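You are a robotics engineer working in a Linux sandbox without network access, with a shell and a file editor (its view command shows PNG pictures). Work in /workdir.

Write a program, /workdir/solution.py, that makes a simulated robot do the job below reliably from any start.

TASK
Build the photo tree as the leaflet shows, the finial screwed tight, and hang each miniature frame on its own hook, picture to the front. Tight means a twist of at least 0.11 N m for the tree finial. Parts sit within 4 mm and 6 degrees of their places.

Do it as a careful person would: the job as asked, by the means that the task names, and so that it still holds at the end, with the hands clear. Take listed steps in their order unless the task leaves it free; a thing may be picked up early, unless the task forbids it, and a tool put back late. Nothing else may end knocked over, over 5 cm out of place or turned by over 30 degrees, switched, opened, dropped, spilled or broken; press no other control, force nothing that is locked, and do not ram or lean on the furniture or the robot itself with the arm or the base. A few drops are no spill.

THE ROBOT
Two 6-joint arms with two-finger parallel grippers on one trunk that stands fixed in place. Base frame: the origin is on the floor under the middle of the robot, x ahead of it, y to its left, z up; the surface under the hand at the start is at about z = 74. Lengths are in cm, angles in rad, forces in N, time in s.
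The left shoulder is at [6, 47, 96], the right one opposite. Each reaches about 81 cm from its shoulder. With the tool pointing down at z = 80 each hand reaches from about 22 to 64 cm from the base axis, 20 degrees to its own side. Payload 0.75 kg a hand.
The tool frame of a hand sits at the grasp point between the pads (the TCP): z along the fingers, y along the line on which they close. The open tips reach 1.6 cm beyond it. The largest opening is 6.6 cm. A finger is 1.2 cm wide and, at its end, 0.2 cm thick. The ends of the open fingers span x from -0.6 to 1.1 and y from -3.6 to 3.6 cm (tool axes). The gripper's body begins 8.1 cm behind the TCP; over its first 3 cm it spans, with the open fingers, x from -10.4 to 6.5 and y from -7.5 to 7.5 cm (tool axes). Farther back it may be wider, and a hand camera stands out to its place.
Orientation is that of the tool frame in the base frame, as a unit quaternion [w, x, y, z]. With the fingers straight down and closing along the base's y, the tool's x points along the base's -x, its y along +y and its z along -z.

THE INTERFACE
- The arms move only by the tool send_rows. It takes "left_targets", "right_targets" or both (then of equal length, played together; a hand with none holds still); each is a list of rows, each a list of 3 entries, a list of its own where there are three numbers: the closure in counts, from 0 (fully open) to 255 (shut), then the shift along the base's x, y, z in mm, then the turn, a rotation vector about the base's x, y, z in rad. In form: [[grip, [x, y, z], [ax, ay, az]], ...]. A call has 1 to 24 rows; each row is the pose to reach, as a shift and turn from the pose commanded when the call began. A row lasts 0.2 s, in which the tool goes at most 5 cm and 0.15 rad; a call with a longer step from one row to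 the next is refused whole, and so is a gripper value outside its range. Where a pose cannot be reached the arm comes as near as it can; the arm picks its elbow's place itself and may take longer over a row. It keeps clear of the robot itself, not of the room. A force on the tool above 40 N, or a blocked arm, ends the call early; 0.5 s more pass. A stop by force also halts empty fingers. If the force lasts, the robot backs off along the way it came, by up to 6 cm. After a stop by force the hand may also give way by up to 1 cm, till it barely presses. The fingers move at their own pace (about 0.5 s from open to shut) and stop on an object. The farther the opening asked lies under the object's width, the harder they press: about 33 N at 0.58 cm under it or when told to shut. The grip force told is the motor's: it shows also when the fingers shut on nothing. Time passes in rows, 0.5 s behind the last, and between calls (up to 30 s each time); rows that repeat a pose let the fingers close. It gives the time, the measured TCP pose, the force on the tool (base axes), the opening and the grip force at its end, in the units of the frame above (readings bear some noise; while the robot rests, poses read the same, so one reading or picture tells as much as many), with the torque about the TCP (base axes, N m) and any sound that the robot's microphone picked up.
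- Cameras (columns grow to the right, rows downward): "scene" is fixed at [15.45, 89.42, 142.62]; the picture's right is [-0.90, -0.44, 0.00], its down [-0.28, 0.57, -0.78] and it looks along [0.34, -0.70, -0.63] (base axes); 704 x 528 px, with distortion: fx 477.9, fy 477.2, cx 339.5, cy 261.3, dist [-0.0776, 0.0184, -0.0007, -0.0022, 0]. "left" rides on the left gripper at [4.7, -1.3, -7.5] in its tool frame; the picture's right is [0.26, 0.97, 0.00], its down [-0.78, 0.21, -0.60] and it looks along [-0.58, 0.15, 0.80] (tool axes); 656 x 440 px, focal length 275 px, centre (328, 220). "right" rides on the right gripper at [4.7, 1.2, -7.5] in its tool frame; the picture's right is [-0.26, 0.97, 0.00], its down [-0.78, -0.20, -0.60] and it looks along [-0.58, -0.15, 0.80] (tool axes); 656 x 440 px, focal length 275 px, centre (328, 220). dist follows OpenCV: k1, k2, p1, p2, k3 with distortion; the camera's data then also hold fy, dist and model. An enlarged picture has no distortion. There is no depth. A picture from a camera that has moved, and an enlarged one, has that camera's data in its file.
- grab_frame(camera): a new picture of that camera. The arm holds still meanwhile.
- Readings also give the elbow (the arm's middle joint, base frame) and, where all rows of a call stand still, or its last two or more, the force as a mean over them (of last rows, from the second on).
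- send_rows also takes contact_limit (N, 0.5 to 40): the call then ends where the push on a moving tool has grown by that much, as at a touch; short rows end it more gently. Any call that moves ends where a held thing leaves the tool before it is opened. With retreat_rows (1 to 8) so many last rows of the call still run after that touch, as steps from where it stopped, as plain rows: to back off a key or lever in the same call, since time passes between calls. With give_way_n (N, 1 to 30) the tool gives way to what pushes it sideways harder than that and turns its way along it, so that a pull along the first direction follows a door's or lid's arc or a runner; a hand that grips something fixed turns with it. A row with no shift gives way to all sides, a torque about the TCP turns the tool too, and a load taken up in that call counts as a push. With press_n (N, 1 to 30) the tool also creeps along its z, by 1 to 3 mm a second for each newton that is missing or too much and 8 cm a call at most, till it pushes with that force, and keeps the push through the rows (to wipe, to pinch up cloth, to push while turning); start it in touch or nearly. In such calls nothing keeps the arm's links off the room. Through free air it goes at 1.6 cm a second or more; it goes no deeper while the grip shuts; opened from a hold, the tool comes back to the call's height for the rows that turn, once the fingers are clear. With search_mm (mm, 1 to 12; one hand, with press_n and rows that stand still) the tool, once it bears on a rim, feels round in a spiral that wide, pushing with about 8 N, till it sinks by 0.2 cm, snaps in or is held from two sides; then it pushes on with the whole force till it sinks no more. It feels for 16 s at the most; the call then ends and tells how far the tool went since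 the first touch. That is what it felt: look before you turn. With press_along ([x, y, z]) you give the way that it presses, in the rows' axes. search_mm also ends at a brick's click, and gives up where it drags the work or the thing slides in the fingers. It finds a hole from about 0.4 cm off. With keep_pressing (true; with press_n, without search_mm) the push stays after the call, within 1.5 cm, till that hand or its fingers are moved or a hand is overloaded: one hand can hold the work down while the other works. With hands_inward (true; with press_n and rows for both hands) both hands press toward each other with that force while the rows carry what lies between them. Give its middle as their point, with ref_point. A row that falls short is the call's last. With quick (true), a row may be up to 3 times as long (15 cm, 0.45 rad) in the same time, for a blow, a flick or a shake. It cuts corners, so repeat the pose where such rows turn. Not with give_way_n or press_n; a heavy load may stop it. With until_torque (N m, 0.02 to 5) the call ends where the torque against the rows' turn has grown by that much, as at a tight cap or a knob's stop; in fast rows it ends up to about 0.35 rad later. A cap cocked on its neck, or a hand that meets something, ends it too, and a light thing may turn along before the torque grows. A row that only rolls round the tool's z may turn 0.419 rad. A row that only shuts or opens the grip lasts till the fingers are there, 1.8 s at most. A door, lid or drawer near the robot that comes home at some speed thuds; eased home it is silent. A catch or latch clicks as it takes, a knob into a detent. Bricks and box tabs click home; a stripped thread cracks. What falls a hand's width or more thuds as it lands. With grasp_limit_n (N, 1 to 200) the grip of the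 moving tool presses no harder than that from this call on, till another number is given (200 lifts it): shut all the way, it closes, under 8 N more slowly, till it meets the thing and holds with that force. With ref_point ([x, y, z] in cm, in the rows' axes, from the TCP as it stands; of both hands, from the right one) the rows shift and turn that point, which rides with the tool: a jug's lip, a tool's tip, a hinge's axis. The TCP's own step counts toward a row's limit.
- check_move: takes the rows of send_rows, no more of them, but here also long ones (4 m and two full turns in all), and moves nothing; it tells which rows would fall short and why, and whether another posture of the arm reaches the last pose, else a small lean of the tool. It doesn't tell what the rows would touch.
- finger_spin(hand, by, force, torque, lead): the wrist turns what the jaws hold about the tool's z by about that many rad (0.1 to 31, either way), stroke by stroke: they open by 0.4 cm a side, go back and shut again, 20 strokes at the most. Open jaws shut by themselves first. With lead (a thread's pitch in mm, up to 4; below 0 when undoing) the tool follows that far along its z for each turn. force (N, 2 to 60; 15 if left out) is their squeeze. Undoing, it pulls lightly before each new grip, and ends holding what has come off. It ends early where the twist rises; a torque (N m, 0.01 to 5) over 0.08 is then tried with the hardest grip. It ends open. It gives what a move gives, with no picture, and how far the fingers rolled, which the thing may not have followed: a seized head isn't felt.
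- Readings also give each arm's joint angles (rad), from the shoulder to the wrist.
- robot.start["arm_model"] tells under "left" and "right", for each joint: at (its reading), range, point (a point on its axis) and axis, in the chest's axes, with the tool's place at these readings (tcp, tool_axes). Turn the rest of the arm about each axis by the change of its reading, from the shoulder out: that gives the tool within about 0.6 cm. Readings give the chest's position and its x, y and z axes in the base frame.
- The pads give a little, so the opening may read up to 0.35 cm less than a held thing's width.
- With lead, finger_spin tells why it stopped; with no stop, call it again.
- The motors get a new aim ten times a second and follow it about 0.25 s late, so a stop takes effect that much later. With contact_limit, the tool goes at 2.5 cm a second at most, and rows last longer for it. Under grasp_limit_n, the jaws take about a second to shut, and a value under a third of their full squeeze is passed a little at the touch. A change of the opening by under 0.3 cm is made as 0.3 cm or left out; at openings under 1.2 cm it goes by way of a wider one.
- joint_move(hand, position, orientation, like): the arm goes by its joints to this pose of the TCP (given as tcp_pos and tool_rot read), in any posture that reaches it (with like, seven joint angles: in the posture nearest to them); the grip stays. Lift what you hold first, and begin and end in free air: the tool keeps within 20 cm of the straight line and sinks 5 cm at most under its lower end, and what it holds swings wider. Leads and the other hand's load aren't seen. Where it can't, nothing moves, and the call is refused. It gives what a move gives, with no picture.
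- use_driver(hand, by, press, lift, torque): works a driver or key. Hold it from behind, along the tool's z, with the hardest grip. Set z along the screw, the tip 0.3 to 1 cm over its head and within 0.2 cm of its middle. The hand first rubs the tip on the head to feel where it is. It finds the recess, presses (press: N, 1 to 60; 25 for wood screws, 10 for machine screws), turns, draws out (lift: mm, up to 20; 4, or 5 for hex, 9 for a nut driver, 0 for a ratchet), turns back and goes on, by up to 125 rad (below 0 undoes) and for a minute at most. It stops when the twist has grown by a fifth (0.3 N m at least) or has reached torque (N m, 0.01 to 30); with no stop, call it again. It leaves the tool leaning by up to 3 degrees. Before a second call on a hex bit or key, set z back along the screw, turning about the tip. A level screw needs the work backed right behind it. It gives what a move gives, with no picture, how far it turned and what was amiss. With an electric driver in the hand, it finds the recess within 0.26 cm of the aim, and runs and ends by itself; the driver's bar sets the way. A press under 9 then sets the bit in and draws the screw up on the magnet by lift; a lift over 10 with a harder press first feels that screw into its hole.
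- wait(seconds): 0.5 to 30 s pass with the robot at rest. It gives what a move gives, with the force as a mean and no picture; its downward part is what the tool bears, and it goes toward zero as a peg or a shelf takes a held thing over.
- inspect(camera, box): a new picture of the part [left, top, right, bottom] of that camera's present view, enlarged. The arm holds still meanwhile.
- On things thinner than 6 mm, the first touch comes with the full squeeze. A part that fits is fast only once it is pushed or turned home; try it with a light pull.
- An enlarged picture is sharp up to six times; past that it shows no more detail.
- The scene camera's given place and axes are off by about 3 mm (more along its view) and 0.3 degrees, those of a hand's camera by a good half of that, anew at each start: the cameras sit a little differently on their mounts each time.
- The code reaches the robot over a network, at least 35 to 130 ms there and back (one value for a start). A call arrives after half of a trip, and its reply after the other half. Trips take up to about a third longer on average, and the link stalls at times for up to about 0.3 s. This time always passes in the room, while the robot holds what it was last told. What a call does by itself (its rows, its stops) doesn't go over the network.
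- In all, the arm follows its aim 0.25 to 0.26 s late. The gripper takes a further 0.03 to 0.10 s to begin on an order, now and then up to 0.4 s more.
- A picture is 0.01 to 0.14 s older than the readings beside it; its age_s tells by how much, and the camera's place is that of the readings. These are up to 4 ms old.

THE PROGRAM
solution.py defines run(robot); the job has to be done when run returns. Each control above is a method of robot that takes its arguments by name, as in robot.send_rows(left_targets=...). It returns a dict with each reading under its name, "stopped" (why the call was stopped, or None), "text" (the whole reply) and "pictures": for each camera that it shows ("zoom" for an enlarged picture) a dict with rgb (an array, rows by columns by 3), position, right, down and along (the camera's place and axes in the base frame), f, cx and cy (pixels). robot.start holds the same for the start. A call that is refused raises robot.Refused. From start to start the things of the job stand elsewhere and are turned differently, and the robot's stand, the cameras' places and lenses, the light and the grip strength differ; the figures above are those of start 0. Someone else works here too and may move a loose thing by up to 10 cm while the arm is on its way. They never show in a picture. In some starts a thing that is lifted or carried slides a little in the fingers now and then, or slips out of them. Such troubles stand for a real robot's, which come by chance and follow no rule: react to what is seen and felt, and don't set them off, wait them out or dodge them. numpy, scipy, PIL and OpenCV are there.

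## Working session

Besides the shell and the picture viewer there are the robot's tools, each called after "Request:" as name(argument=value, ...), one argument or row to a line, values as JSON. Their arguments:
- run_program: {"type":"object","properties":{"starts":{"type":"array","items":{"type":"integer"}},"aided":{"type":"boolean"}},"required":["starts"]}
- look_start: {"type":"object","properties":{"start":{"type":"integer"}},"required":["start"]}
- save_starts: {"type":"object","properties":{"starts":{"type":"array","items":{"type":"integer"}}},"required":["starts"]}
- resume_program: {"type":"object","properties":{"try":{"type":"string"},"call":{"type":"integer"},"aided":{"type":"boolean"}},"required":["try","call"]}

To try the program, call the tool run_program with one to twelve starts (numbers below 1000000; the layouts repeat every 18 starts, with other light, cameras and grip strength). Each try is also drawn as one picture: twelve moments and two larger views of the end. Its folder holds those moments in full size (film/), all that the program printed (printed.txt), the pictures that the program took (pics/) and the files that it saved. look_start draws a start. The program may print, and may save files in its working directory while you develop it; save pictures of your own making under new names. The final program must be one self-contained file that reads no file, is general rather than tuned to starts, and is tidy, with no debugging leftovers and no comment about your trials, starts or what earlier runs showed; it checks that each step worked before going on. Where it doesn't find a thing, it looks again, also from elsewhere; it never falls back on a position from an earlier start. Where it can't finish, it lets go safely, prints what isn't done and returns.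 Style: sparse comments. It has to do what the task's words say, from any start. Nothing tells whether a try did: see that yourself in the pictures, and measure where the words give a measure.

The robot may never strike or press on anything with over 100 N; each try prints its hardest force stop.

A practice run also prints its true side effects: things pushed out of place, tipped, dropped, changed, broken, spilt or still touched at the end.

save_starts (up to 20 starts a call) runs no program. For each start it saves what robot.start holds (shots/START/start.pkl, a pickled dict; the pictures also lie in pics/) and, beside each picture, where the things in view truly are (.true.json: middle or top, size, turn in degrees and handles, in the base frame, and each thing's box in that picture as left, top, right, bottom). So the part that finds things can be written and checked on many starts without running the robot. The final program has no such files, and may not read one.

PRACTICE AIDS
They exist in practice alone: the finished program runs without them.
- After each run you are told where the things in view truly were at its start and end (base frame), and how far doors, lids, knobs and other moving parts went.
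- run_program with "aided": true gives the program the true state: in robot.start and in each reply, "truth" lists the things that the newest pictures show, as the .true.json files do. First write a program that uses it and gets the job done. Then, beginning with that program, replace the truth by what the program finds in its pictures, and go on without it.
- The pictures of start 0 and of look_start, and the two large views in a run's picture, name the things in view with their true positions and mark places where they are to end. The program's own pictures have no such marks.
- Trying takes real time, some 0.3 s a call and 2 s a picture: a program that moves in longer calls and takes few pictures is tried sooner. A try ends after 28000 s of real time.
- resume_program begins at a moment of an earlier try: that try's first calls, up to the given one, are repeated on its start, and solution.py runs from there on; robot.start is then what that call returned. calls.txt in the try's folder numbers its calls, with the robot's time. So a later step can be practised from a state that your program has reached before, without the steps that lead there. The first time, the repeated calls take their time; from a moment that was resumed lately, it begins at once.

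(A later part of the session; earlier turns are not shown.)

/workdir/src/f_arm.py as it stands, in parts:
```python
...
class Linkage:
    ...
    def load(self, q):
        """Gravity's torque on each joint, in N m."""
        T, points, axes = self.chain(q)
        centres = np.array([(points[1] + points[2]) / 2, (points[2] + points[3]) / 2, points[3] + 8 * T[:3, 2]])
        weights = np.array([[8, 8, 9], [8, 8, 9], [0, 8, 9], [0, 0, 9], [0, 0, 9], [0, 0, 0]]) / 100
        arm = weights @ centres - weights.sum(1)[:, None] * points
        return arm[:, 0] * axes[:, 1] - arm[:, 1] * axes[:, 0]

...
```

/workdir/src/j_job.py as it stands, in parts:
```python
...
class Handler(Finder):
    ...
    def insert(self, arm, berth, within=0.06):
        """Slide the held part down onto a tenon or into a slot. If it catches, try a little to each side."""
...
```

Request:
run_program(
  starts=[4,5,9,11,14,3],
)

```text
start 4: the program ran to its end; ended at 583 s after 340 calls; force stops 0; side effects: pt plate is still touched; picture: runs/030_start4/film.png
truly, at the start (base frame, cm): plain trunk piece middle [49.8, 17.4, 79.1], turned -96.0 degrees; long branch middle [41.1, 36.9, 77.5], turned -6.0 degrees; plain trunk piece middle [42.8, 18.1, 79.1], turned -96.0 degrees; middle branch middle [44.5, 30.6, 77.5], turned -6.0 degrees; threaded trunk piece middle [35.8, 18.7, 78.8], turned -96.0 degrees; short branch middle [48.4, 24.1, 77.5], turned -6.0 degrees; title plate middle [33.6, -40.5, 76.0], turned -86.0 degrees; red miniature frame middle [42.1, -39.9, 78.6], turned -86.0 degrees; blue miniature frame middle [50.0, -31.0, 78.6], turned -86.0 degrees; green miniature frame middle [42.7, -48.2, 78.6], turned -86.0 degrees; yellow miniature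 frame middle [50.6, -39.3, 78.6], turned -86.0 degrees; white miniature frame middle [51.1, -47.6, 78.6], turned -86.0 degrees; purple miniature frame middle [41.5, -31.6, 78.6], turned -86.0 degrees; tree finial middle [27.7, 21.8, 76.1], turned 52.0 degrees; tree foot middle [45.0, -8.0, 75.8], turned -90.0 degrees; miniature board middle [41.1, -40.0, 74.8], turned -86.0 degrees
truly, at the end (base frame, cm): plain trunk piece middle [36.2, 3.8, 80.5], turned -79.0 degrees; long branch middle [35.3, 3.7, 84.0], turned -78.0 degrees; plain trunk piece middle [36.2, 3.8, 88.0], turned -79.0 degrees; middle branch middle [35.3, 3.6, 91.5], turned -78.0 degrees; threaded trunk piece middle [36.2, 3.8, 95.2], turned -78.0 degrees; short branch middle [35.4, 3.6, 99.0], turned -78.0 degrees; title plate middle [33.0, -22.9, 90.4], turned -78.0 degrees; red miniature frame middle [42.1, -39.9, 78.6], turned -86.0 degrees; blue miniature frame middle [50.0, -31.0, 78.6], turned -86.0 degrees; green miniature frame middle [42.7, -48.2, 78.6], turned -86.0 degrees; yellow miniature frame middle [50.6, -39.3, 78.6], turned -86.0 degrees; white miniature frame middle [51.2, -47.6, 78.6], turned -86.0 degrees; purple miniature frame middle [41.6, -31.6, 78.6], turned -86.0 degrees; tree finial middle [27.8, 21.8, 76.1], turned 52.0 degrees; miniature board middle [41.1, -40.0, 74.8], turned -86.0 degrees; tree foot middle [36.2, 3.8, 75.8], turned -79.0 degrees
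TROUBLE 339 ['short'] Refused('it found no way there; nothing moved') 
TROUBLE 339 ['short'] Trouble('no free way for the right arm') 
TROUBLE 339 ['short'] Trouble('no free way for the right arm') 
TROUBLE 339 ['short'] Trouble('no free way for the right arm') 
TROUBLE 339 ['short'] Trouble('no free way for the right arm') 
TROUBLE 339 ['short'] Trouble('no free way for the right arm') 
Not done: plate, finial, red, blue, green, yellow, white, purple
calls 339 wall 705 cpu 146

start 5: the program ran to its end; ended at 681 s after 333 calls; force stops 0; side effects: pt branch2 is still touched; picture: runs/030_start5/film.png
truly, at the start (base frame, cm): plain trunk piece middle [56.4, 26.9, 79.1], turned -85.0 degrees; long branch middle [44.4, 44.6, 77.5], turned 5.0 degrees; plain trunk piece middle [49.4, 26.4, 79.1], turned -85.0 degrees; middle branch middle [48.9, 39.0, 77.5], turned 5.0 degrees; threaded trunk piece middle [42.4, 25.8, 78.8], turned -85.0 degrees; short branch middle [65.3, 15.6, 75.7], turned 45.0 degrees; title plate middle [39.2, -31.8, 76.0], turned -93.0 degrees; red miniature frame middle [47.7, -32.2, 78.6], turned -93.0 degrees; blue miniature frame middle [56.5, -24.3, 78.6], turned -93.0 degrees; green miniature frame middle [47.3, -40.5, 78.6], turned -93.0 degrees; yellow miniature frame middle [56.2, -32.6, 78.6], turned -93.0 degrees; white miniature frame middle [55.8, -40.9, 78.6], turned -93.0 degrees; purple miniature frame middle [48.0, -23.9, 78.6], turned -93.0 degrees; tree finial middle [43.1, 33.4, 76.1], turned 168.0 degrees; miniature board middle [46.7, -32.1, 74.8], turned -93.0 degrees; tree foot middle [50.0, 2.0, 75.8], turned -90.0 degrees
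truly, at the end (base frame, cm): plain trunk piece middle [36.4, 6.0, 88.0], turned -81.0 degrees; long branch middle [35.5, 5.8, 84.0], turned -80.0 degrees; plain trunk piece middle [36.4, 6.0, 80.5], turned -79.0 degrees; middle branch middle [35.5, 5.9, 91.5], turned -81.0 degrees; threaded trunk piece middle [36.4, 6.0, 95.2], turned -81.0 degrees; short branch middle [63.1, 10.8, 89.0], turned 35.0 degrees; title plate middle [39.2, -31.8, 76.0], turned -93.0 degrees; red miniature frame middle [47.7, -32.2, 78.6], turned -93.0 degrees; blue miniature frame middle [56.5, -24.3, 78.6], turned -93.0 degrees; green miniature frame middle [47.3, -40.5, 78.6], turned -93.0 degrees; yellow miniature frame middle [56.2, -32.6, 78.6], turned -93.0 degrees; white miniature frame middle [55.8, -40.9, 78.6], turned -93.0 degrees; purple miniature frame middle [48.0, -23.9, 78.6], turned -93.0 degrees; tree finial middle [43.1, 33.3, 76.1], turned 168.0 degrees; tree foot middle [36.4, 6.0, 75.8], turned -79.0 degrees; branch board middle [45.1, 35.4, 75.4], turned -85.0 degrees
TROUBLE 332 ['threaded trunk'] Refused('it found no way there; nothing moved') 
TROUBLE 332 ['threaded trunk'] Trouble('no free way for the left arm') 
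TROUBLE 332 ['threaded trunk'] Trouble('no free way for the left arm') 
TROUBLE 332 ['threaded trunk'] Trouble('no free way for the left arm') 
TROUBLE 332 ['threaded trunk'] Trouble('no free way for the left arm') 
TROUBLE 332 ['threaded trunk'] Trouble('no free way for the left arm') 
Not done: short, plate, finial, red, blue, green, yellow, white, purple
calls 332 wall 819 cpu 250

start 9: the program ran to its end; ended at 676 s after 389 calls; force stops 0; side effects: none; picture: runs/030_start9/film.png
truly, at the start (base frame, cm): plain trunk piece middle [54.8, 20.2, 79.1], turned -101.0 degrees; long branch middle [48.1, 40.5, 77.5], turned -11.0 degrees; plain trunk piece middle [47.9, 21.6, 79.1], turned -101.0 degrees; middle branch middle [50.9, 33.8, 77.5], turned -11.0 degrees; threaded trunk piece middle [41.1, 22.9, 78.8], turned -101.0 degrees; short branch middle [54.1, 27.1, 77.5], turned -11.0 degrees; title plate middle [36.6, -30.9, 76.0], turned -101.0 degrees; red miniature frame middle [45.0, -32.6, 78.6], turned -101.0 degrees; blue miniature frame middle [54.9, -26.1, 78.6], turned -101.0 degrees; green miniature frame middle [43.4, -40.7, 78.6], turned -101.0 degrees; yellow miniature frame middle [53.3, -34.2, 78.6], turned -101.0 degrees; white miniature frame middle [51.7, -42.4, 78.6], turned -101.0 degrees; purple miniature frame middle [46.6, -24.4, 78.6], turned -101.0 degrees; tree finial middle [34.5, 24.9, 76.1], turned 93.0 degrees; miniature board middle [44.0, -32.4, 74.8], turned -101.0 degrees; tree foot middle [50.0, -3.0, 75.8], turned -90.0 degrees
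truly, at the end (base frame, cm): plain trunk piece middle [36.3, 6.0, 88.0], turned -77.0 degrees; long branch middle [35.4, 5.8, 84.0], turned -76.0 degrees; plain trunk piece middle [36.3, 6.0, 80.5], turned -77.0 degrees; middle branch middle [35.5, 5.7, 91.5], turned -76.0 degrees; threaded trunk piece middle [36.3, 5.9, 95.2], turned -77.0 degrees; short branch middle [35.5, 5.7, 99.0], turned -76.0 degrees; title plate middle [36.6, -30.9, 76.0], turned -101.0 degrees; red miniature frame middle [45.0, -32.6, 78.6], turned -101.0 degrees; blue miniature frame middle [54.9, -26.1, 78.6], turned -101.0 degrees; green miniature frame middle [43.4, -40.7, 78.6], turned -101.0 degrees; yellow miniature frame middle [53.3, -34.2, 78.6], turned -101.0 degrees; white miniature frame middle [51.7, -42.4, 78.6], turned -101.0 degrees; purple miniature frame middle [46.6, -24.4, 78.6], turned -101.0 degrees; tree finial middle [34.5, 24.7, 76.1], turned 93.0 degrees; branch board middle [46.3, 31.4, 75.4], turned -101.0 degrees; miniature board middle [44.0, -32.4, 74.8], turned -101.0 degrees
TROUBLE 378 ['short'] Trouble('no way to handle the plate') 
TROUBLE 381 ['short'] Trouble('no way to handle the plate') 
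TROUBLE 383 ['short'] Trouble('no way to handle the plate') 
TROUBLE 385 ['short'] Trouble('no way to handle the plate') 
TROUBLE 387 ['short'] Trouble('no way to handle the plate') 
TROUBLE 389 ['short'] Trouble('no way to handle the plate') 
Not done: plate, finial, red, blue, green, yellow, white, purple
calls 389 wall 840 cpu 193

start 11: the program ran to its end; ended at 1309 s after 888 calls; force stops 0; side effects: pt white is still touched; picture: runs/030_start11/film.png
truly, at the start (base frame, cm): plain trunk piece middle [54.9, 20.9, 79.1], turned -93.0 degrees; long branch middle [45.3, 40.0, 77.5], turned -3.0 degrees; plain trunk piece middle [47.9, 21.2, 79.1], turned -93.0 degrees; middle branch middle [49.0, 33.8, 77.5], turned -3.0 degrees; threaded trunk piece middle [40.9, 21.6, 78.8], turned -93.0 degrees; short branch middle [61.4, 20.2, 75.7], turned -78.0 degrees; title plate middle [37.8, -32.5, 76.0], turned -96.0 degrees; red miniature frame middle [46.2, -33.4, 78.6], turned -96.0 degrees; blue miniature frame middle [55.5, -26.0, 78.6], turned -96.0 degrees; green miniature frame middle [45.4, -41.6, 78.6], turned -96.0 degrees; yellow miniature frame middle [54.7, -34.2, 78.6], turned -96.0 degrees; white miniature frame middle [53.8, -42.5, 78.6], turned -96.0 degrees; purple miniature frame middle [47.1, -25.1, 78.6], turned -96.0 degrees; tree finial middle [50.9, 15.3, 75.5], turned -173.0 degrees; tree foot middle [50.0, -3.0, 75.8], turned -90.0 degrees; branch board middle [44.9, 30.9, 75.4], turned -93.0 degrees
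truly, at the end (base frame, cm): plain trunk piece middle [35.5, 5.6, 80.5], turned -78.0 degrees; long branch middle [34.7, 5.4, 84.0], turned -78.0 degrees; plain trunk piece middle [35.5, 5.6, 88.0], turned -76.0 degrees; middle branch middle [34.7, 5.4, 91.5], turned -78.0 degrees; short branch middle [34.7, 5.4, 99.0], turned -78.0 degrees; title plate middle [31.4, 4.8, 76.6], turned -77.0 degrees; red miniature frame middle [31.4, 19.0, 81.5], turned -78.0 degrees; blue miniature frame middle [37.1, -8.4, 81.5], turned -78.0 degrees; yellow miniature frame middle [36.2, -3.9, 89.0], turned -78.0 degrees; white miniature frame middle [61.3, -1.8, 110.0], turned -54.0 degrees; purple miniature frame middle [47.0, -25.2, 78.6], turned -96.0 degrees; tree finial middle [35.5, 5.6, 100.0], turned 21.0 degrees; branch board middle [44.8, 31.0, 75.4], turned -93.0 degrees; tree leaflet middle [72.5, -24.8, 87.3], turned -84.0 degrees; tree foot middle [35.5, 5.6, 75.8], turned -77.0 degrees
TROUBLE 887 ['yellow'] Refused('it found no way there; nothing moved') 
TROUBLE 887 ['yellow'] Trouble('no free way for the right arm') 
TROUBLE 887 ['yellow'] Trouble('no free way for the right arm') 
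TROUBLE 887 ['yellow'] Trouble('no free way for the right arm') 
TROUBLE 887 ['yellow'] Trouble('no free way for the right arm') 
TROUBLE 887 ['yellow'] Trouble('no free way for the right arm') 
Not done: white, purple
calls 887 wall 1752 cpu 233

start 14: the program ran to its end; ended at 170 s after 68 calls; force stops 0; side effects: none; picture: runs/030_start14/film.png
truly, at the start (base frame, cm): plain trunk piece middle [65.2, 16.2, 79.1], turned -101.0 degrees; long branch middle [58.4, 36.5, 77.5], turned -11.0 degrees; plain trunk piece middle [58.3, 17.5, 79.1], turned -101.0 degrees; middle branch middle [61.2, 29.8, 77.5], turned -11.0 degrees; threaded trunk piece middle [51.4, 18.9, 78.8], turned -101.0 degrees; short branch middle [64.5, 23.1, 77.5], turned -11.0 degrees; title plate middle [47.9, -38.0, 76.0], turned -91.0 degrees; red miniature frame middle [56.4, -38.1, 78.6], turned -91.0 degrees; blue miniature frame middle [65.0, -29.9, 78.6], turned -91.0 degrees; green miniature frame middle [56.3, -46.4, 78.6], turned -91.0 degrees; yellow miniature frame middle [64.9, -38.2, 78.6], turned -91.0 degrees; white miniature frame middle [64.8, -46.5, 78.6], turned -91.0 degrees; purple miniature frame middle [56.5, -29.8, 78.6], turned -91.0 degrees; tree finial middle [48.6, 24.9, 76.1], turned -147.0 degrees; tree foot middle [60.0, -3.0, 75.8], turned -90.0 degrees; branch board middle [56.7, 27.5, 75.4], turned -101.0 degrees
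truly, at the end (base frame, cm): plain trunk piece middle [65.2, 16.2, 79.1], turned -101.0 degrees; long branch middle [58.4, 36.5, 77.5], turned -11.0 degrees; plain trunk piece middle [58.3, 17.5, 79.1], turned -101.0 degrees; middle branch middle [61.2, 29.8, 77.5], turned -11.0 degrees; threaded trunk piece middle [51.4, 18.9, 78.8], turned -101.0 degrees; short branch middle [64.5, 23.1, 77.5], turned -11.0 degrees; title plate middle [47.9, -38.0, 76.0], turned -91.0 degrees; red miniature frame middle [56.4, -38.1, 78.6], turned -91.0 degrees; blue miniature frame middle [65.0, -29.9, 78.6], turned -91.0 degrees; green miniature frame middle [56.3, -46.4, 78.6], turned -91.0 degrees; yellow miniature frame middle [64.9, -38.2, 78.6], turned -91.0 degrees; white miniature frame middle [64.8, -46.5, 78.6], turned -91.0 degrees; purple miniature frame middle [56.5, -29.8, 78.6], turned -91.0 degrees; tree finial middle [48.6, 24.9, 76.1], turned -147.0 degrees
TROUBLE 57 [] Trouble('the left arm cannot reach there') 
TROUBLE 60 [] Trouble('the left arm cannot reach there') 
TROUBLE 62 [] Trouble('the left arm cannot reach there') 
TROUBLE 64 [] Trouble('the left arm cannot reach there') 
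TROUBLE 66 [] Trouble('the left arm cannot reach there') 
TROUBLE 68 [] Trouble('the left arm cannot reach there') 
Not done: lower trunk, long, upper trunk, middle, threaded trunk, short, plate, finial, red, blue, green, yellow, white, purple
calls 68 wall 218 cpu 59

start 3: the program ran to its end; ended at 1241 s after 818 calls; force stops 0; side effects: none; picture: runs/030_start3/film.png
truly, at the start (base frame, cm): plain trunk piece middle [53.2, 36.1, 79.1], turned -104.0 degrees; long branch middle [47.6, 56.7, 77.5], turned -14.0 degrees; plain trunk piece middle [46.5, 37.8, 79.1], turned -104.0 degrees; middle branch middle [50.0, 49.9, 77.5], turned -14.0 degrees; threaded trunk piece middle [39.7, 39.5, 78.8], turned -104.0 degrees; short branch middle [62.0, 38.9, 75.7], turned -20.0 degrees; title plate middle [37.1, -16.6, 76.0], turned -96.0 degrees; red miniature frame middle [45.5, -17.5, 78.6], turned -96.0 degrees; blue miniature frame middle [54.8, -10.2, 78.6], turned -96.0 degrees; green miniature frame middle [44.6, -25.8, 78.6], turned -96.0 degrees; yellow miniature frame middle [54.0, -18.4, 78.6], turned -96.0 degrees; white miniature frame middle [53.1, -26.7, 78.6], turned -96.0 degrees; purple miniature frame middle [46.4, -9.3, 78.6], turned -96.0 degrees; tree finial middle [35.4, 45.0, 76.1], turned -119.0 degrees; miniature board middle [44.5, -17.4, 74.8], turned -96.0 degrees; tree foot middle [50.0, 12.0, 75.8], turned -90.0 degrees
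truly, at the end (base frame, cm): plain trunk piece middle [40.6, 13.1, 88.1], turned -70.0 degrees; long branch middle [40.0, 12.5, 84.1], turned -69.0 degrees; plain trunk piece middle [40.9, 12.6, 80.6], turned -70.0 degrees; middle branch middle [39.6, 13.2, 91.5], turned -74.0 degrees; threaded trunk piece middle [40.3, 13.9, 95.3], turned -72.0 degrees; short branch middle [39.3, 14.0, 99.0], turned -75.0 degrees; title plate middle [37.0, 11.0, 76.6], turned -70.0 degrees; red miniature frame middle [34.5, 25.4, 80.1], turned -70.0 degrees; blue miniature frame middle [39.5, -1.3, 74.5], turned -68.0 degrees; green miniature frame middle [44.5, -26.0, 78.6], turned -96.0 degrees; yellow miniature frame middle [53.8, -18.6, 78.6], turned -96.0 degrees; white miniature frame middle [52.9, -26.9, 78.6], turned -96.0 degrees; purple miniature frame middle [46.3, -9.4, 78.6], turned -96.0 degrees; tree finial middle [40.1, 14.4, 100.0], turned -176.0 degrees; miniature board middle [44.4, -17.6, 74.8], turned -96.0 degrees; tree foot middle [41.0, 12.4, 75.8], turned -70.0 degrees
TROUBLE 801 ['red'] Missing(<<run_path>.Thing object at 0x7f24f84b2eb0>) blue
TROUBLE 809 ['red'] Trouble('no way to handle the blue') 
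TROUBLE 812 ['red'] Trouble('no way to handle the blue') 
TROUBLE 814 ['red'] Trouble('no way to handle the blue') 
TROUBLE 816 ['red'] Trouble('no way to handle the blue') 
TROUBLE 818 ['red'] Trouble('no way to handle the blue') 
Not done: blue, green, yellow, white, purple
calls 818 wall 1786 cpu 251
```

```bash
cd /workdir; sed -n '/SNAP plate/,$p' runs/030_start11/notes.txt | grep -vE "  down|ready" | cut -c1-170 | head -150
```

```text
[335] SNAP plate
[335] plan plate right goal [-1.    0.    0.    0.    0.67 -0.74] 2.8
[342] confirm plate 0.87 [0.1 0.1 0.1]
[346] confirm plate 0.82 [ 0. -0.  0.]
[349] gripped plate 5.89 6.0 [-0.3  0.6 -0.1 -0.1  0.4  0. ]
[353] in hand plate 0.89 [-0.9  1.2  0.7  1.2 -1.7  0.2]
[353] SNAP plate in hand
[353] plan plate right goal [-1.   -0.02  0.01 -0.02  0.64 -0.77] 2.3
[358] measure 0.88 0.81 [-1.8 -3.7 32.2  0.9  0.1 -0.2] slid [-0.1  0.1  0.5 -0.1 -1.2  0. ] doubt 0.023
[363] measure 0.81 0.72 [-0.9  1.1 13.2  0.2  0.   0.1] slid [-0.   0.  -0.3 -0.2 -0.   0. ] doubt 0.026
[370] measure 0.92 0.57 [-0.9  2.   0.2  3.3  0.   0. ] slid [-1.2 -0.   0.6  0.  -3.1  0. ] doubt 0.071
[375] left plate 0.82 [-0.6  0.5 -0.1  1.4 -0.2  0.5]
[375] SNAP finial
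[375] plan finial left goal [ 0.5   0.87  0.    0.    0.   -1.  ] 0.5
[384] confirm finial 0.83 [-0.5 -1.5  1. ]
[389] confirm finial 0.86 [-0.1 -0.1  0.2]
[396] gripped finial 2.46 2.56 [-0.3 -0.1 -0.2  0.2  0.6 -0.1]
[400] in hand finial 0.79 [-0.8  0.2  0.5 -0.1 -0.3 -0.5]
[400] SNAP finial in hand
[400] plan finial left goal [ 0.5   0.86  0.   -0.    0.   -1.  ] 0.2
[405] measure 0.82 0.90 [-4.7  0.5 20.9 -0.   0.9 -0. ] slid [ 0.5 -0.1 -0.5 -0.   0.2  0.1] doubt 0.020
[409] measure 0.78 0.88 [-1.2 -1.   9.3 -0.3 -0.  -0. ] slid [-0.  -0.  -0.  -0.1 -0.1  0. ] doubt 0.019
[417] measure 0.74 0.60 [-0.9 -0.2  1.3  0.3  0.1  0.1] slid [ 0.2 -0.  -0.1 -0.   0.6 -0.1] doubt 0.019
[422] left finial 0.94 [-0.5  0.   1.1  0.2  0.8  0.6]
[422] SNAP on stud
[427] confirm finial 0.90 [-0.   0.2 -0.1]
[432] confirm finial 0.90 [-0.  -0.1  0. ]
[435] gripped finial 2.46 2.56 [-0.4  0.4  0.7 -0.3 -0.2 -0.1]
[451] stroke [0.06 0.04 0.05 0.08 0.05 0.02 0.06 0.01 0.1  0.02 0.06 0.05 0.02 0.03 0.07 0.04] 2.46
[456] finial at [ 0.02 -0.01  0.52] [ 0.6  0.6  3.8 -0.6 -0.4  7.4] [-1.69 -4.37 -8.79]
[475] stroke [0.05 0.08 0.06 0.03 0.06 0.02 0.08 0.03 0.03 0.06 0.09 0.06 0.06 0.02 0.02 0.03] 2.46
[480] finial at [ 0.03 -0.01  0.45] [ 1.6 -1.5 -2.3 -0.  -0.1  1.4] [ -3.62  -7.72 -11.79]
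[502] stroke [0.04 0.06 0.04 0.05 0.03 0.04 0.05 0.04 0.06 0.08 0.05 0.04 0.05 0.07 0.   0.06] 2.46
[507] finial at [ 0.03 -0.02  0.37] [-0.6 -0.7 -5.1  0.6  1.  -0.1] [ -3.82  -8.   -13.09]
[526] stroke [0.06 0.03 0.04 0.06 0.03 0.02 0.07 0.08 0.02 0.04 0.05 0.01 0.06 0.02 0.07 0.06] 2.46
[531] finial at [ 0.04 -0.02  0.29] [ 0.7  2.   3.6 -0.4 -0.5 -2.1] [ -3.81  -8.17 -10.66]
[551] stroke [0.04 0.08 0.02 0.07 0.05 0.04 0.04 0.06 0.05 0.07 0.09 0.07 0.08 0.06 0.05 0.02] 2.46
[556] finial at [ 0.04 -0.02  0.22] [ 0.9  0.2 -4.4  0.8  0.7  2.6] [ -6.24  -8.24 -14.42]
[579] stroke [ 0.03  0.05  0.04  0.03  0.06  0.02  0.08  0.03  0.08 -0.01  0.08  0.11  0.04  0.07  0.04  0.06] 2.46
[584] finial at [ 0.05 -0.03  0.16] [ 0.  -1.6 -2.5  0.2  0.2 -0.6] [ -5.27  -8.56 -14.31]
[603] stroke [0.03 0.04 0.06 0.06 0.03 0.05 0.09 0.05 0.05 0.02 0.04 0.03 0.11 0.06 0.02 0.05] 2.46
[608] finial at [ 0.05 -0.02  0.09] [-0.4  3.9  7.2 -0.  -0.4 -3.2] [ -3.65  -2.95 -11.15]
[629] stroke [0.05 0.05 0.07 0.02 0.08 0.03 0.06 0.06 0.07 0.05 0.06 0.07 0.02 0.1  0.06 0.05] 2.46
[634] finial at [ 0.04 -0.02  0.01] [-2.4 -0.3 -5.5  0.4  0.7  0.8] [ -2.68  -4.87 -13.28]
[649] tight [0.01 0.03 0.01 0.07 0.06 0.14 0.23 0.36]
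[649] SNAP tight
[652] twists [-4.41 -7.97 -8.7 ] -0.04970707150558615
[655] twists [1.52 3.76 7.78] -0.051182222954862404
[658] twists [-1.3  -2.15 -3.19] 0.07385346647289862
[661] twists [-1.19 -1.68 -0.46] -0.011506379832163337
[662] twists [-1.04 -1.37 -0.  ] -0.05017871333822916
[664] SNAP red
[664] plan red right ('hook', array([36.7, -3.9, 85. ])) [-1.    0.    0.    0.    0.67 -0.74] 5.2
[671] confirm red 0.82 [-0.   0.3  0.1]
[676] confirm red 0.82 [ 0.1  0.  -0. ]
[683] gripped red 5.11 5.2 [-3.2 -2.  -2.9 -0.2  0.7 -0. ]
[687] in hand red 0.84 [-1.7 -1.3  0.1 -0.3 -0.7  0. ]
[687] SNAP red in hand
[687] plan red right ('hook', array([36.7, -3.9, 85. ])) [-1.    0.01 -0.01  0.01  0.65 -0.76] 4.9
[691] measure 0.74 0.93 [  5.2 -35.5   0.5  -2.5  -0.8   0.3] slid [ 4.8 -0.2  4.7  0.3  1.9 -0.2] doubt 0.049
[697] measure 0.76 0.82 [  0.8 -25.5  11.   -0.6  -0.5  -0.3] slid [ 0.3 -0.1 -0.5  0.1  0.1 -0. ] doubt 0.026
[702] measure 0.73 0.87 [-0.7  0.2 10.5 -0.2  0.3 -0.5] slid [-0.2 -0.   0.2  0.1 -0.1  0. ] doubt 0.024
[706] measure 0.74 0.84 [ 0.7 -1.5  3.  -0.   0.1  0.1] slid [-0.  -0.  -0.   0.1 -0.1  0. ] doubt 0.023
[711] left red 0.81 [ 0.6  0.4 -1.6 -0.2 -0.2  0.1]
[711] plan red left goal [-1.    0.    0.    0.    0.67 -0.74] 0.6
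[719] confirm red 0.85 [ 0.2  0.1 -0. ]
[724] confirm red 0.84 [-0.  0. -0.]
[730] gripped red 5.11 5.2 [-0.1 -0.8  0.2 -0.  -0.   0.3]
[734] in hand red 0.75 [-0.2 -0.5 -0.7  0.3  0.2 -0.1]
[734] SNAP red in hand
[734] plan red left goal [-1.   -0.01  0.01 -0.01  0.67 -0.74] 0.3
[738] measure 0.76 0.88 [  3.5 -35.4  13.3   0.8  -0.4   0.2] slid [ 0.1 -0.  -0.5 -0.1 -0.4 -0.1] doubt 0.034
[741] measure 0.80 0.84 [  0.1 -25.1  10.5   0.1  -0.3   0.1] slid [-0.1  0.   0.1 -0.  -0.1  0. ] doubt 0.029
[743] measure 0.79 0.81 [ 1.1 -0.5 11.  -0.3 -0.1 -0.2] slid [-0.2  0.   0.2  0.  -0.2  0. ] doubt 0.064
[745] measure 0.79 0.88 [-0.1  1.   3.   0.6 -0.2  0.3] slid [-0.4  0.1  0.3 -0.1 -0.5 -0.1] doubt 0.065
[750] left red 0.81 [-0.7 -0.8 -2.7 -0.4 -0.8  0.3]
[750] SNAP blue
[750] plan blue right goal [ 1.    0.    0.    0.    0.59 -0.81] 1.3
[756] confirm blue 0.85 [ 0.5  0.2 -0.4]
[761] confirm blue 0.68 [ 0.   0.  -0.2]
[766] gripped blue 5.11 5.2 [ 0.5  0.1 -0.6 -0.4  0.4  0.1]
[769] in hand blue 0.69 [ 3.3  0.9 -1.9 -1.4  0.9 -0.6]
[769] SNAP blue in hand
[769] plan blue right goal [ 1.    0.   -0.02 -0.02  0.57 -0.82] 0.7
[773] measure 0.84 0.62 [ -0.4 -38.2   9.4  -0.7  -0.   -0.7] slid [-0.5  0.2  1.2 -0.1 -0.1 -0.2] doubt 0.047
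[779] measure 0.75 0.51 [ -2.  -26.9   8.6  -0.4  -0.1   0.4] slid [-0.2  0.   0.3  0.  -0.2  0. ] doubt 0.043
[782] measure 0.60 0.53 [-1.7 -0.3  9.1 -0.4  0.3  0.4] slid [-0.4  0.   0.6  0.1 -0.2  0. ] doubt 0.063
[785] measure 0.62 0.51 [-1.1 -0.2  1.9  0.1 -0.1  0.3] slid [ 0.   0.   0.1 -0.  -0.   0. ] doubt 0.061
[790] left blue 0.75 [-2.2 -2.3 -0.9 -0.6  0.6 -0.3]
[790] SNAP green
[790] plan green right goal [-1.    0.    0.    0.    0.87 -0.5 ] 2.3
[796] confirm green 0.77 [ 1.2 -0.4 -0.1]
[801] confirm green 0.79 [-0. -0.  0.]
[805] gripped green 5.11 5.2 [-0.5  0.2  1.   0.1  0.1  0.2]
[809] in hand green 0.83 [-0.3 -0.1 -0.9 -2.6 -0.5 -2.1]
[809] SNAP green in hand
[809] plan green right goal [-1.    0.05  0.01  0.04  0.86 -0.51] 2.6
[814] measure 0.76 0.89 [  1.9 -36.3  10.3  -0.1  -0.2   0.5] slid [-0.1 -0.  -0.1 -0.   0.1 -0. ] doubt 0.030
[817] measure 0.72 0.89 [ -1.1 -24.9  10.9   0.    0.3  -0.3] slid [ 0.   0.   0.1 -0.  -0.1  0. ] doubt 0.023
[820] measure 0.71 0.87 [ 0.4  0.5 10.4  0.1 -0.1 -0.3] slid [-0.1 -0.   0.2  0.  -0.1 -0. ] doubt 0.020
[826] measure 0.75 0.77 [0.9 0.1 0.8 0.1 0.  0.2] slid [ 0.1 -0.1  0.1 -0.   0.1 -0. ] doubt 0.019
[831] left green 0.72 [-2.8 -1.3 -2.1 -1.1  0.3 -0.4]
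[831] SNAP yellow
[831] plan yellow right goal [-1.    0.    0.    0.    0.59 -0.81] 1.7
[836] confirm yellow 0.84 [0.1 0.1 0.1]
[839] confirm yellow 0.79 [-0. -0. -0.]
[841] gripped yellow 5.11 5.2 [-0.4 -0.6 -0.4 -0.   0.2 -0.1]
[844] in hand yellow 0.83 [ 0.2 -0.   0.3  0.1  0.1  0. ]
[844] SNAP yellow in hand
[844] plan yellow right goal [-1.    0.    0.01 -0.    0.59 -0.81] 1.1
[849] measure 0.82 0.57 [  0.  -35.    9.1   0.1   0.2  -1.8] slid [ 0.3  0.2 -0.6 -0.  -0.1 -0. ] doubt 0.038
[851] WEAK [('middle', np.float64(0.43))]
[853] measure 0.80 0.88 [ -0.5 -19.3   5.8   2.3   2.2   1.2] slid [-0.3 -0.2  0.6  0.   0.1 -0. ] doubt 0.146
[856] measure 0.59 0.78 [-0.5  0.2 10.7 -1.8  0.2  0.1] slid [-0.   0.   0.  -0.1 -0.1 -0. ] doubt 0.084
[860] measure 0.62 0.82 [-1.1 -0.5  3.8 -0.5  0.2  0.2] slid [ 0.1  0.  -0.  -0.   0.1 -0. ] doubt 0.076
[865] left yellow 0.80 [-2.3 -0.7 -2.7 -0.5  3.2  0.2]
[865] SNAP white
[865] plan white right goal [-1.    0.    0.    0.    0.87 -0.5 ] 2.2
[870] confirm white 0.81 [ 0.5 -0.2 -0.1]
[874] confirm white 0.78 [-0.  -0.   0.1]
[880] gripped white 5.15 5.2 [0.1 0.  0.2 0.3 0.1 0.1]
[884] in hand white 0.78 [-0.3  0.1 -0.5 -3.3  1.4 -2.1]
[884] SNAP white in hand
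[884] plan white right goal [-1.    0.06  0.01  0.05  0.88 -0.48] 1.6
[887] TROUBLE Refused('it found no way there; nothing moved') 
[887] SNAP trouble
[887] TROUBLE Trouble('no free way for the right arm') 
[887] SNAP trouble
[887] TROUBLE Trouble('no free way for the right arm') 
[887] SNAP trouble
[887] TROUBLE Trouble('no free way for the right arm') 
[887] SNAP trouble
[887] TROUBLE Trouble('no free way for the right arm') 
[887] SNAP trouble
[887] TROUBLE Trouble('no free way for the right arm') 
[887] SNAP trouble
```

View /workdir/runs/030_start11/film.png

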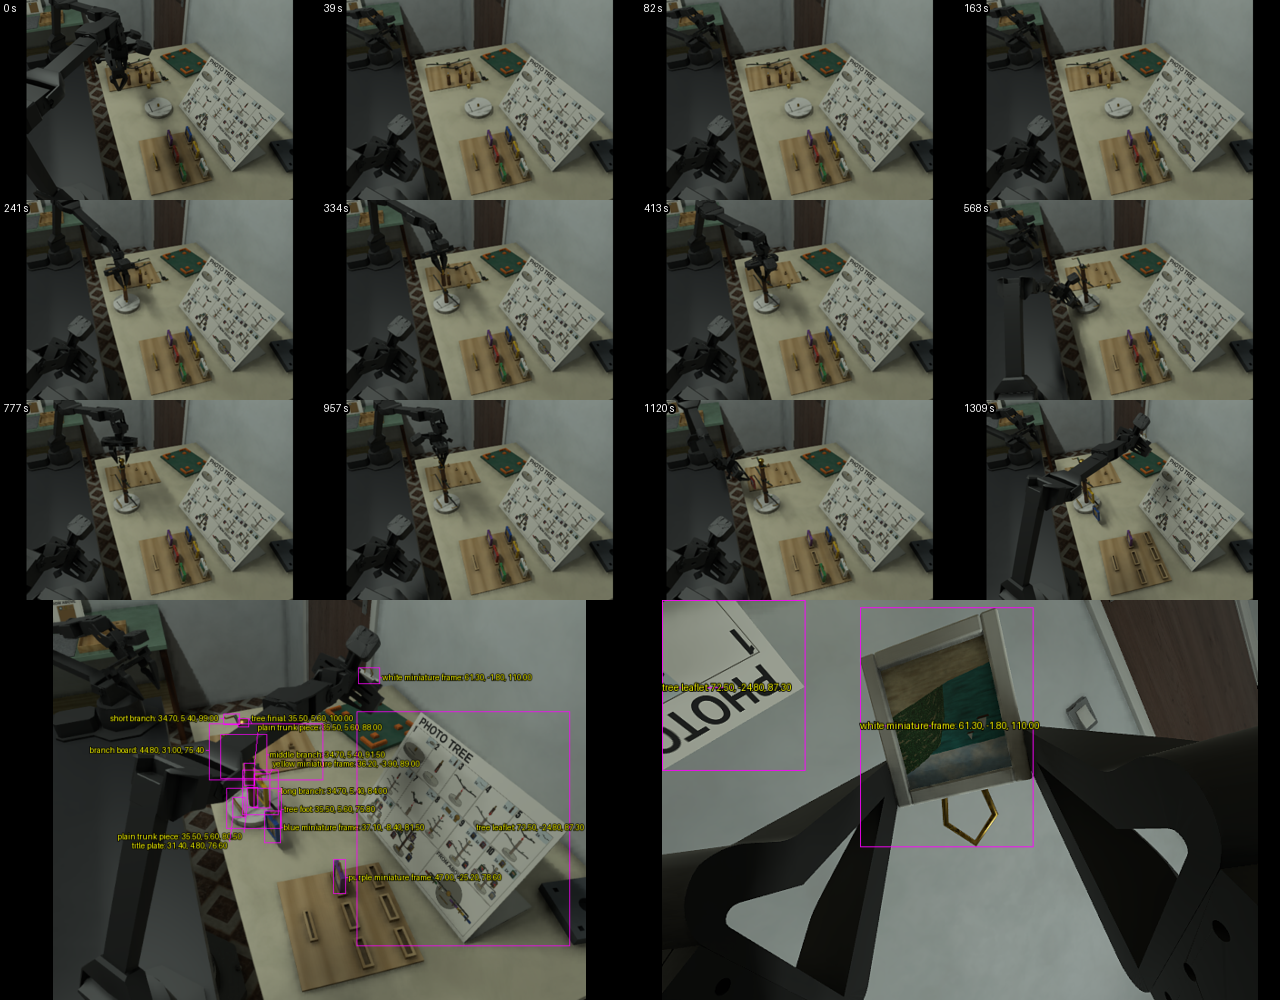

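```bash
cd /workdir; cat dev/common.py | head -30; cat dev/x_flip.py; for s in 4 5 11; do tail -n 4 runs/030_start$s/calls.txt | cut -c1-420; done; python3 - <<'E'
import sys; sys.path.insert(0,'/workdir/dev')
from common import *
np.set_printoptions(precision=2,suppress=True,linewidth=200)
for s in (4,5,11,9,3):
    _,log=pickle.load(open(f'/workdir/runs/030_start{s}/log.pkl','rb'))
    last=None
    for i,(n,k,d) in enumerate(log):
        if n=='joint_move':
            h=k['hand']; print(s,i+1,h,np.delete(last[h+'_joint angles'],2) if last else '', np.delete(k['like'],2), np.delete(d[h+'_joint angles'],2)-np.delete(k['like'],2))
        if 'left_joint angles' in d: last=d
    print('last',np.array(last['left_joint angles']),np.array(last['right_joint angles']))
E
```

```text
import sys,pickle,glob,json,os
import numpy as np
from PIL import Image, ImageDraw
np.set_printoptions(precision=3, suppress=True, linewidth=200)
def source(upto='z'):
    return ''.join(open(f).read() for f in sorted(glob.glob('/workdir/src/*.py')) if os.path.basename(f)[0]<=upto)
def rundir(run): return sorted(glob.glob(f'/workdir/runs/{run}*'))[0]
def loadlog(run): return pickle.load(open(rundir(run)+'/log.pkl','rb'))
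def bright(a): return (255*(np.clip(a,0,255)/255.)**0.7).astype(np.uint8)
def sheet(ims,cols=3,sc=1.0,out='/tmp/m.png',labels=None):
    ims=[Image.fromarray(i) for i in ims]
    W=int(max(i.width for i in ims)*sc);H=int(max(i.height for i in ims)*sc)
    m=Image.new('RGB',(W*min(cols,len(ims)),H*((len(ims)+cols-1)//cols)))
    for k,i in enumerate(ims):
        if sc!=1: i=i.resize((int(i.width*sc),int(i.height*sc)),Image.LANCZOS)
        if labels: ImageDraw.Draw(i).text((3,3),str(labels[k]),fill=(255,255,0))
        m.paste(i,((k%cols)*W,(k//cols)*H))
    m.save(out)

def _run(robot):
    job = Job(robot); a = job.right
    def tell(s, goal): print(s, np.round(a.q - goal, 2), a.reply["t"], [l[-90:] for l in a.reply["text"].split("\n") if "reach" in l])
    q0 = np.array([0.3, -0.3, 2.0, 0.5, 0.3, -0.5])
    a.drive([q0]); tell("start", q0)
    def attempt(s, path):
        try: a.drive(path)
        except Stopped as e: print("STOP", e)
        tell(s, path[-1])
    f = np.array([1, 1, 1, 1, -1, 1])
    attempt("pure", [q0 * f]); attempt("back", [q0])
    z = q0 * (1, 1, 1, 1, 0, 1)
    attempt("to zero", [z]); attempt("on", [q0 * f]); attempt("via zero", [z, q0])
    q1 = q0 * f + (0.2, 0.1, -0.1, 0, 0, 0.5)
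    attempt("mixed", [q1]); attempt("back", [q0])
    q1 = q0 * f + (0.2, 0.1, -0.1, 0.6, 0, 0.5)
    attempt("mixed j4", [q1]); attempt("back", [q0])
    for goal in (q1, q0, q0 * f + (0.6, 0.3, -0.3, -1.6, -0.4, 1.5), q0):
        T = a.chain(goal)[0]
        a.read(robot.joint_move(hand="right", position=T[:3, 3].tolist(), orientation=np.roll(Rotation.from_matrix(T[:3, :3]).as_quat(), 1).tolist(), like=np.insert(goal, 2, 0).tolist()))
        tell("joint_move", goal); print(a.reply["text"].split("\n")[-1])
336 576.3 s send_rows
337 576.4 s grab_frame
338 577.0 s inspect
339 583.3 s send_rows
329 677.2 s send_rows
330 677.3 s grab_frame
331 677.6 s inspect
332 680.7 s send_rows
884 1298.9 s inspect
885 1302.5 s send_rows
886 1303.9 s joint_move
887 1309.1 s send_rows
4 1 left  [1.01 0.76 0.7  0.   1.67 1.01] [-0.    0.03  0.   -0.    0.   -0.  ]
4 4 right [0.37 0.   1.7  0.   1.45 0.37] [ 0.37 -0.02  1.7   0.    1.45  0.37] [ 0.    0.02  0.   -0.   -0.    0.  ]
4 324 right [ 0.56 -0.6   2.84  0.25  0.25 -0.07] [ 0.46 -0.2   2.89  0.36 -0.25 -0.08] [ 0.   -0.01 -0.   -0.02  0.01  0.02]
last [ 1.39 -1.32  0.    2.77  0.    1.1  -0.01] [ 0.85 -0.2   0.    2.58  1.28 -0.26 -0.56]
5 1 left  [0.94 0.45 1.05 0.   1.63 0.94] [-0.    0.02  0.    0.   -0.    0.  ]
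5 3 right [0.59 0.2  1.44 0.   1.51 0.59] [ 0.59  0.18  1.45 -0.    1.51  0.59] [ 0.    0.02 -0.    0.    0.   -0.  ]
5 320 left [ 0.71  0.55  1.35  1.17  0.26 -0.78] [ 0.64  0.76  1.3   1.76 -0.25 -0.98] [ 0.    0.    0.02 -0.02  0.01  0.02]
last [ 0.59  0.75  0.    1.28  2.07 -0.26 -1.1 ] [ 0.68 -1.3   0.    2.75  0.01  1.1  -0.02]
11 1 left  [0.93 0.41 1.19 0.   1.53 0.93] [-0.    0.02  0.    0.    0.   -0.  ]
11 3 right [ 0.87  0.07  1.45 -0.    1.64  0.87] [ 0.87  0.05  1.45 -0.    1.64  0.87] [-0.    0.02  0.   -0.   -0.   -0.  ]
11 338 right [ 0.78 -0.51  2.66  0.68  0.26 -0.32] [ 0.78 -0.05  2.6   1.08 -0.25 -0.52] [-0.   -0.    0.01 -0.02  0.01  0.02]
11 377 right [ 1.4   0.31  1.74  1.54 -0.25 -0.91] [ 1.44 -0.11  2.02  0.88  0.25 -0.33] [-0.    0.03 -0.    0.02 -0.   -0.03]
11 667 right [ 0.61 -0.41  2.52  0.86  0.24 -0.62] [ 0.59  0.09  2.38  1.32 -0.25 -0.92] [ 0.   -0.    0.01 -0.    0.01 -0.  ]
11 713 right [ 0.99 -0.14  2.06  2.04 -0.26 -1.9 ] [ 0.88 -0.58  2.32  1.28  0.25 -1.18] [ 0.01  0.02  0.    0.02 -0.01 -0.02]
11 792 right [ 0.84  0.18  2.2  -0.15  0.26 -1.25] [ 0.65  0.24  2.39  0.16 -0.25 -0.78] [ 0.01  0.   -0.    0.    0.01 -0.01]
11 886 right [ 0.27  0.5   1.9   0.16 -0.26  0.01] [ 0.32  0.5   1.42 -0.36  0.25  0.5 ] [-0.    0.01  0.02  0.   -0.01 -0.01]
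last [ 0.73 -1.33  0.    2.76 -0.01  1.11  0.02] [ 0.69  0.6   0.    1.02 -0.06  0.26  0.3 ]
9 1 left  [1.06 0.32 1.13 0.   1.69 1.06] [-0.    0.02  0.   -0.    0.   -0.  ]
9 3 right [0.49 0.11 1.4  0.   1.65 0.49] [ 0.49  0.09  1.4  -0.    1.65  0.49] [0.   0.02 0.   0.   0.   0.  ]
last [ 0.66 -1.3   0.    2.74  0.03  1.1  -0.04] [ 1.45 -1.33  0.    2.77 -0.03  1.1   0.05]
3 1 left  [ 0.67 -0.04  1.55  0.    1.62  0.67] [-0.    0.01  0.    0.    0.   -0.  ]
3 3 right [1.06 0.33 1.1  0.   1.73 1.06] [1.06 0.31 1.1  0.   1.73 1.06] [-0.    0.02 -0.    0.    0.    0.  ]
3 331 right [ 0.93 -0.52  2.48  0.79  0.25 -0.27] [ 1.04 -0.07  2.33  1.3  -0.25 -0.47] [-0.   -0.    0.01 -0.01  0.01  0.01]
3 418 right [ 1.16  0.28  1.76  1.22 -0.26 -0.71] [ 0.99 -0.31  2.12  0.77  0.25 -0.46] [ 0.    0.03  0.    0.04 -0.01 -0.04]
last [ 1.44 -1.33  0.    2.77 -0.02  1.1   0.02] [ 0.69 -1.29  0.    2.75  0.01  1.1  -0.02]
```

```bash
cd /workdir; sed -n '/SNAP on stud/,$p' runs/030_start3/notes.txt | grep -vE "  down|ready|stroke" | cut -c1-190 | head -70; grep -E "site|edge" runs/030_start9/notes.txt | tr '\n' ';' | cut -c1-900;  tail -n 22 runs/030_start14/notes.txt | cut -c1-150
```

```text
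[450] SNAP on stud
[454] confirm finial 0.82 [-0.4  0.4  0. ]
[457] confirm finial 0.90 [-0.  0.  0.]
[460] gripped finial 2.46 2.56 [-0.3  0.2 -0.1  0.1 -0.2  0.3]
[480] finial at [-0.03  0.02  0.43] [-1.5  0.4  4.2 -0.3 -0.4  8. ] [-3.75 -5.47 -9.35]
[502] finial at [-0.03  0.02  0.38] [ 1.3 -0.3 -1.1 -0.3 -0.   3.5] [ -4.78  -8.51 -13.68]
[524] finial at [-0.02  0.01  0.33] [-0.2 -0.5 -2.  -0.1  0.1 -0.5] [ -4.91  -8.33 -15.34]
[551] finial at [-0.01  0.01  0.26] [-1.4 -0.5 -3.7 -0.1  0.5 -1. ] [ -4.24  -8.93 -15.4 ]
[576] finial at [0.   0.02 0.17] [-1.4  0.4  4.3 -0.2 -0.3 -5.2] [-4.34 -7.26 -8.42]
[602] finial at [0.01 0.02 0.12] [ 0.2 -1.7 -0.7  0.2  0.2  2.5] [ -4.34  -9.95 -11.76]
[629] finial at [0.02 0.02 0.04] [-1.3  0.   6.2 -0.5 -0.5 -0.4] [ -4.12  -9.58 -11.38]
[652] finial at [ 0.03  0.02 -0.02] [ 0.9  0.  -2.9  0.2  0.1  2.1] [ -4.71 -10.33 -15.37]
[667] tight [0.03 0.05 0.11 0.04 0.07 0.13 0.25 0.34]
[667] SNAP tight
[670] twists [-4.83 -8.25 -8.52] -0.10423298490100522
[673] twists [1.1  4.61 7.85] -0.08385201692744758
[676] twists [ 0.58 -1.4  -3.78] 0.039730641503057204
[679] twists [ 0.89 -0.25 -0.44] -0.05413758686256857
[680] twists [ 1.04  0.04 -0.  ] -0.024230625502524215
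[682] SNAP red
[682] plan red right ('hook', array([43.1,  2.5, 85.1])) [-1.    0.    0.    0.    0.67 -0.74] 5.2
[687] confirm red 0.77 [ 0.3 -0.1 -0. ]
[690] confirm red 0.71 [ 0.1 -0.1 -0.1]
[693] gripped red 5.08 5.2 [-0.6 -0.4 -0.8  0.1  0.3  0.1]
[696] in hand red 0.80 [ 3.  -1.   2.8 -0.1  0.4 -0.1]
[696] SNAP red in hand
[696] plan red right ('hook', array([43.1,  2.5, 85. ])) [-1.    0.   -0.    0.    0.67 -0.74] 4.8
[700] measure 0.78 0.80 [  4.4 -35.3   6.   -0.4  -0.5  -0.1] slid [ 3.1  0.   4.3 -0.  -0.2 -0. ] doubt 0.050
[704] measure 0.65 0.81 [  0.1 -27.1  10.5  -0.5  -0.    0.1] slid [ 0.7  0.  -1.2 -0.1  0.4 -0.2] doubt 0.029
[707] measure 0.69 0.80 [-0.7  0.1 10.3 -0.2  0.3  0.3] slid [-0.3  0.   0.5 -0.1 -0.  -0.1] doubt 0.025
[709] measure 0.66 0.77 [ 1.1  0.3  2.3 -0.6 -0.5 -0.2] slid [ 0.1  0.   0.  -0.1  0.1 -0.1] doubt 0.057
[714] left red 0.76 [ 0.6  0.8 -1.9  0.2  0.7 -0.9]
[714] plan red left goal [-1.    0.    0.    0.    0.67 -0.74] 0.6
[721] confirm red 0.76 [ 0.6 -0.2 -0.9]
[726] confirm red 0.76 [ 0.  -0.1  0.1]
[733] gripped red 5.08 5.2 [-0.  -0.2  0.1  0.  -0.  -0.2]
[738] in hand red 0.78 [1.1 1.3 1.8 0.  0.1 0.2]
[738] SNAP red in hand
[738] plan red left goal [-1.   -0.    0.   -0.    0.67 -0.74] 0.3
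[742] measure 0.75 0.85 [  6.7 -36.7  10.9   0.2  -0.6   0.3] slid [ 0.2 -0.1 -0.7 -0.  -0.2 -0.1] doubt 0.033
[745] measure 0.76 0.88 [ -0.  -24.6  11.1  -0.   -0.3   0.1] slid [ 0.1 -0.  -0.1  0.1  0.1  0. ] doubt 0.025
[748] measure 0.74 0.85 [-0.3  0.1 11.2  0.4 -0.1 -0.1] slid [-0.1  0.   0.1  0.  -0.   0. ] doubt 0.019
[751] measure 0.76 0.82 [ 0.8  0.2  2.4 -0.  -0.  -0.1] slid [-0.1  0.   0.1 -0.  -0.   0. ] doubt 0.019
[756] left red 0.54 [-2.7 -0.8 -4.1  0.6 -0.6 -1.2]
[756] SNAP blue
[756] plan blue right goal [ 1.    0.    0.    0.    0.59 -0.81] 2.6
[762] confirm blue 0.76 [ 0.4  0.2 -0.1]
[766] confirm blue 0.64 [ 0.1  0.1 -0. ]
[769] gripped blue 5.08 5.2 [-0.1  0.1 -0.3 -0.1  0.1  0.1]
[772] in hand blue 0.64 [ 1.7  0.1  0.3 -1.1  2.2 -0.2]
[772] SNAP blue in hand
[772] plan blue right goal [ 1.    0.01 -0.02 -0.02  0.56 -0.83] 2.4
[777] measure 0.65 0.72 [ -1.1 -38.2  12.4   0.2   0.7  -0.4] slid [ 0.5  0.2 -1.3 -0.1  0.2 -0. ] doubt 0.084
[781] measure 0.63 0.75 [  0.4 -27.2  12.4  -2.4   0.4   0.3] slid [-1.1 -0.  -3.6  0.3 -2.4  0.1] doubt 0.071
[784] WEAK [('long', np.float64(0.08))]
[787] measure 0.57 0.67 [-3.9  1.3 -3.   0.8  4.1 -0.5] slid [-0.8 -0.   0.8  0.  -0.1 -0.1] doubt 0.036
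[790] measure 0.63 0.67 [ 0.6 -0.2  0.9 -0.4  0.1 -0.2] slid [ 0.   0.2 -0.  -0.1  0.  -0. ] doubt 0.037
[795] WEAK [('blue', np.float64(0.09))]
[798] WEAK [('blue', np.float64(0.09))]
[801] WEAK [('blue', np.float64(0.04))]
[801] TROUBLE Missing(<<run_path>.Thing object at 0x7f24f84b2eb0>) blue
[801] SNAP trouble
[804] review {}
[805] review {}
[805] RELOCATE blue
[806] candidate blue [43.1  0.1 75.1] 0.93 scene
[809] rests ['12:0.40', '90:0.88', '90:0.83', '102:0.47', '103:0.55', '91:0.88'] 2
[809] pinned blue [39.7 -1.8 74.5] -68 90 0.83
[809] pinned blue [39.6 -1.8 74.5] -68 90 0.75
[809] SNAP blue
[37] edge [24.75 -3.14] [50.04 -3.12];[78] site 36.5 4.0 12.0 72.6;[78] site 36.5 4.0 20.0 73.4;[78] site 36.5 6.0 12.0 72.4;[78] site 36.5 6.0 20.0 72.5;[78] site 36.5 8.0 12.0 73.6;[78] site 36.5 8.0 20.0 73.6;[78] site 36.5 10.0 12.0 75.1;[78] site 36.5 10.0 20.0 74.5;[78] site 36.5 12.0 12.0 76.4;[78] site 36.5 12.0 20.0 75.2;[78] site 38.0 4.0 12.0 103.1;[78] site 38.0 4.0 20.0 104.5;[78] site 38.0 6.0 12.0 73.2;[78] site 38.0 6.0 20.0 73.2;[78] site 38.0 8.0 12.0 73.6;[78] site 38.0 8.0 20.0 74.1;[78] site 38.0 10.0 12.0 75.0;[78] site 38.0 10.0 20.0 75.9;[78] site 38.0 12.0 12.0 76.4;[78] site 38.0 12.0 20.0 76.3;[78] site 39.5 6.0 12.0 75.0;[78] site 39.5 6.0 20.0 75.3;[78] site 39.5 8.0 12.0 73.8;[78] site 39.5 8.0 20.0 74.2;[78] site 39.5 10.0 12.0 75.0;[78] site 39.5 10.0 20.0 75.8;[78] site 39.5 12.0 12.0 76.1;[78] site 39.5 12.0 20.0 76.1;[78] site 41.0 6.0 12.0 103.6;[78] s
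[60] TROUBLE Trouble('the left arm cannot reach there') 
[60] SNAP trouble
[61] review {}
[62] review {}
[62] SNAP foot
[62] TROUBLE Trouble('the left arm cannot reach there') 
[62] SNAP trouble
[63] review {}
[64] review {}
[64] SNAP foot
[64] TROUBLE Trouble('the left arm cannot reach there') 
[64] SNAP trouble
[65] review {}
[66] review {}
[66] SNAP foot
[66] TROUBLE Trouble('the left arm cannot reach there') 
[66] SNAP trouble
[67] review {}
[68] review {}
[68] SNAP foot
[68] TROUBLE Trouble('the left arm cannot reach there') 
[68] SNAP trouble
```

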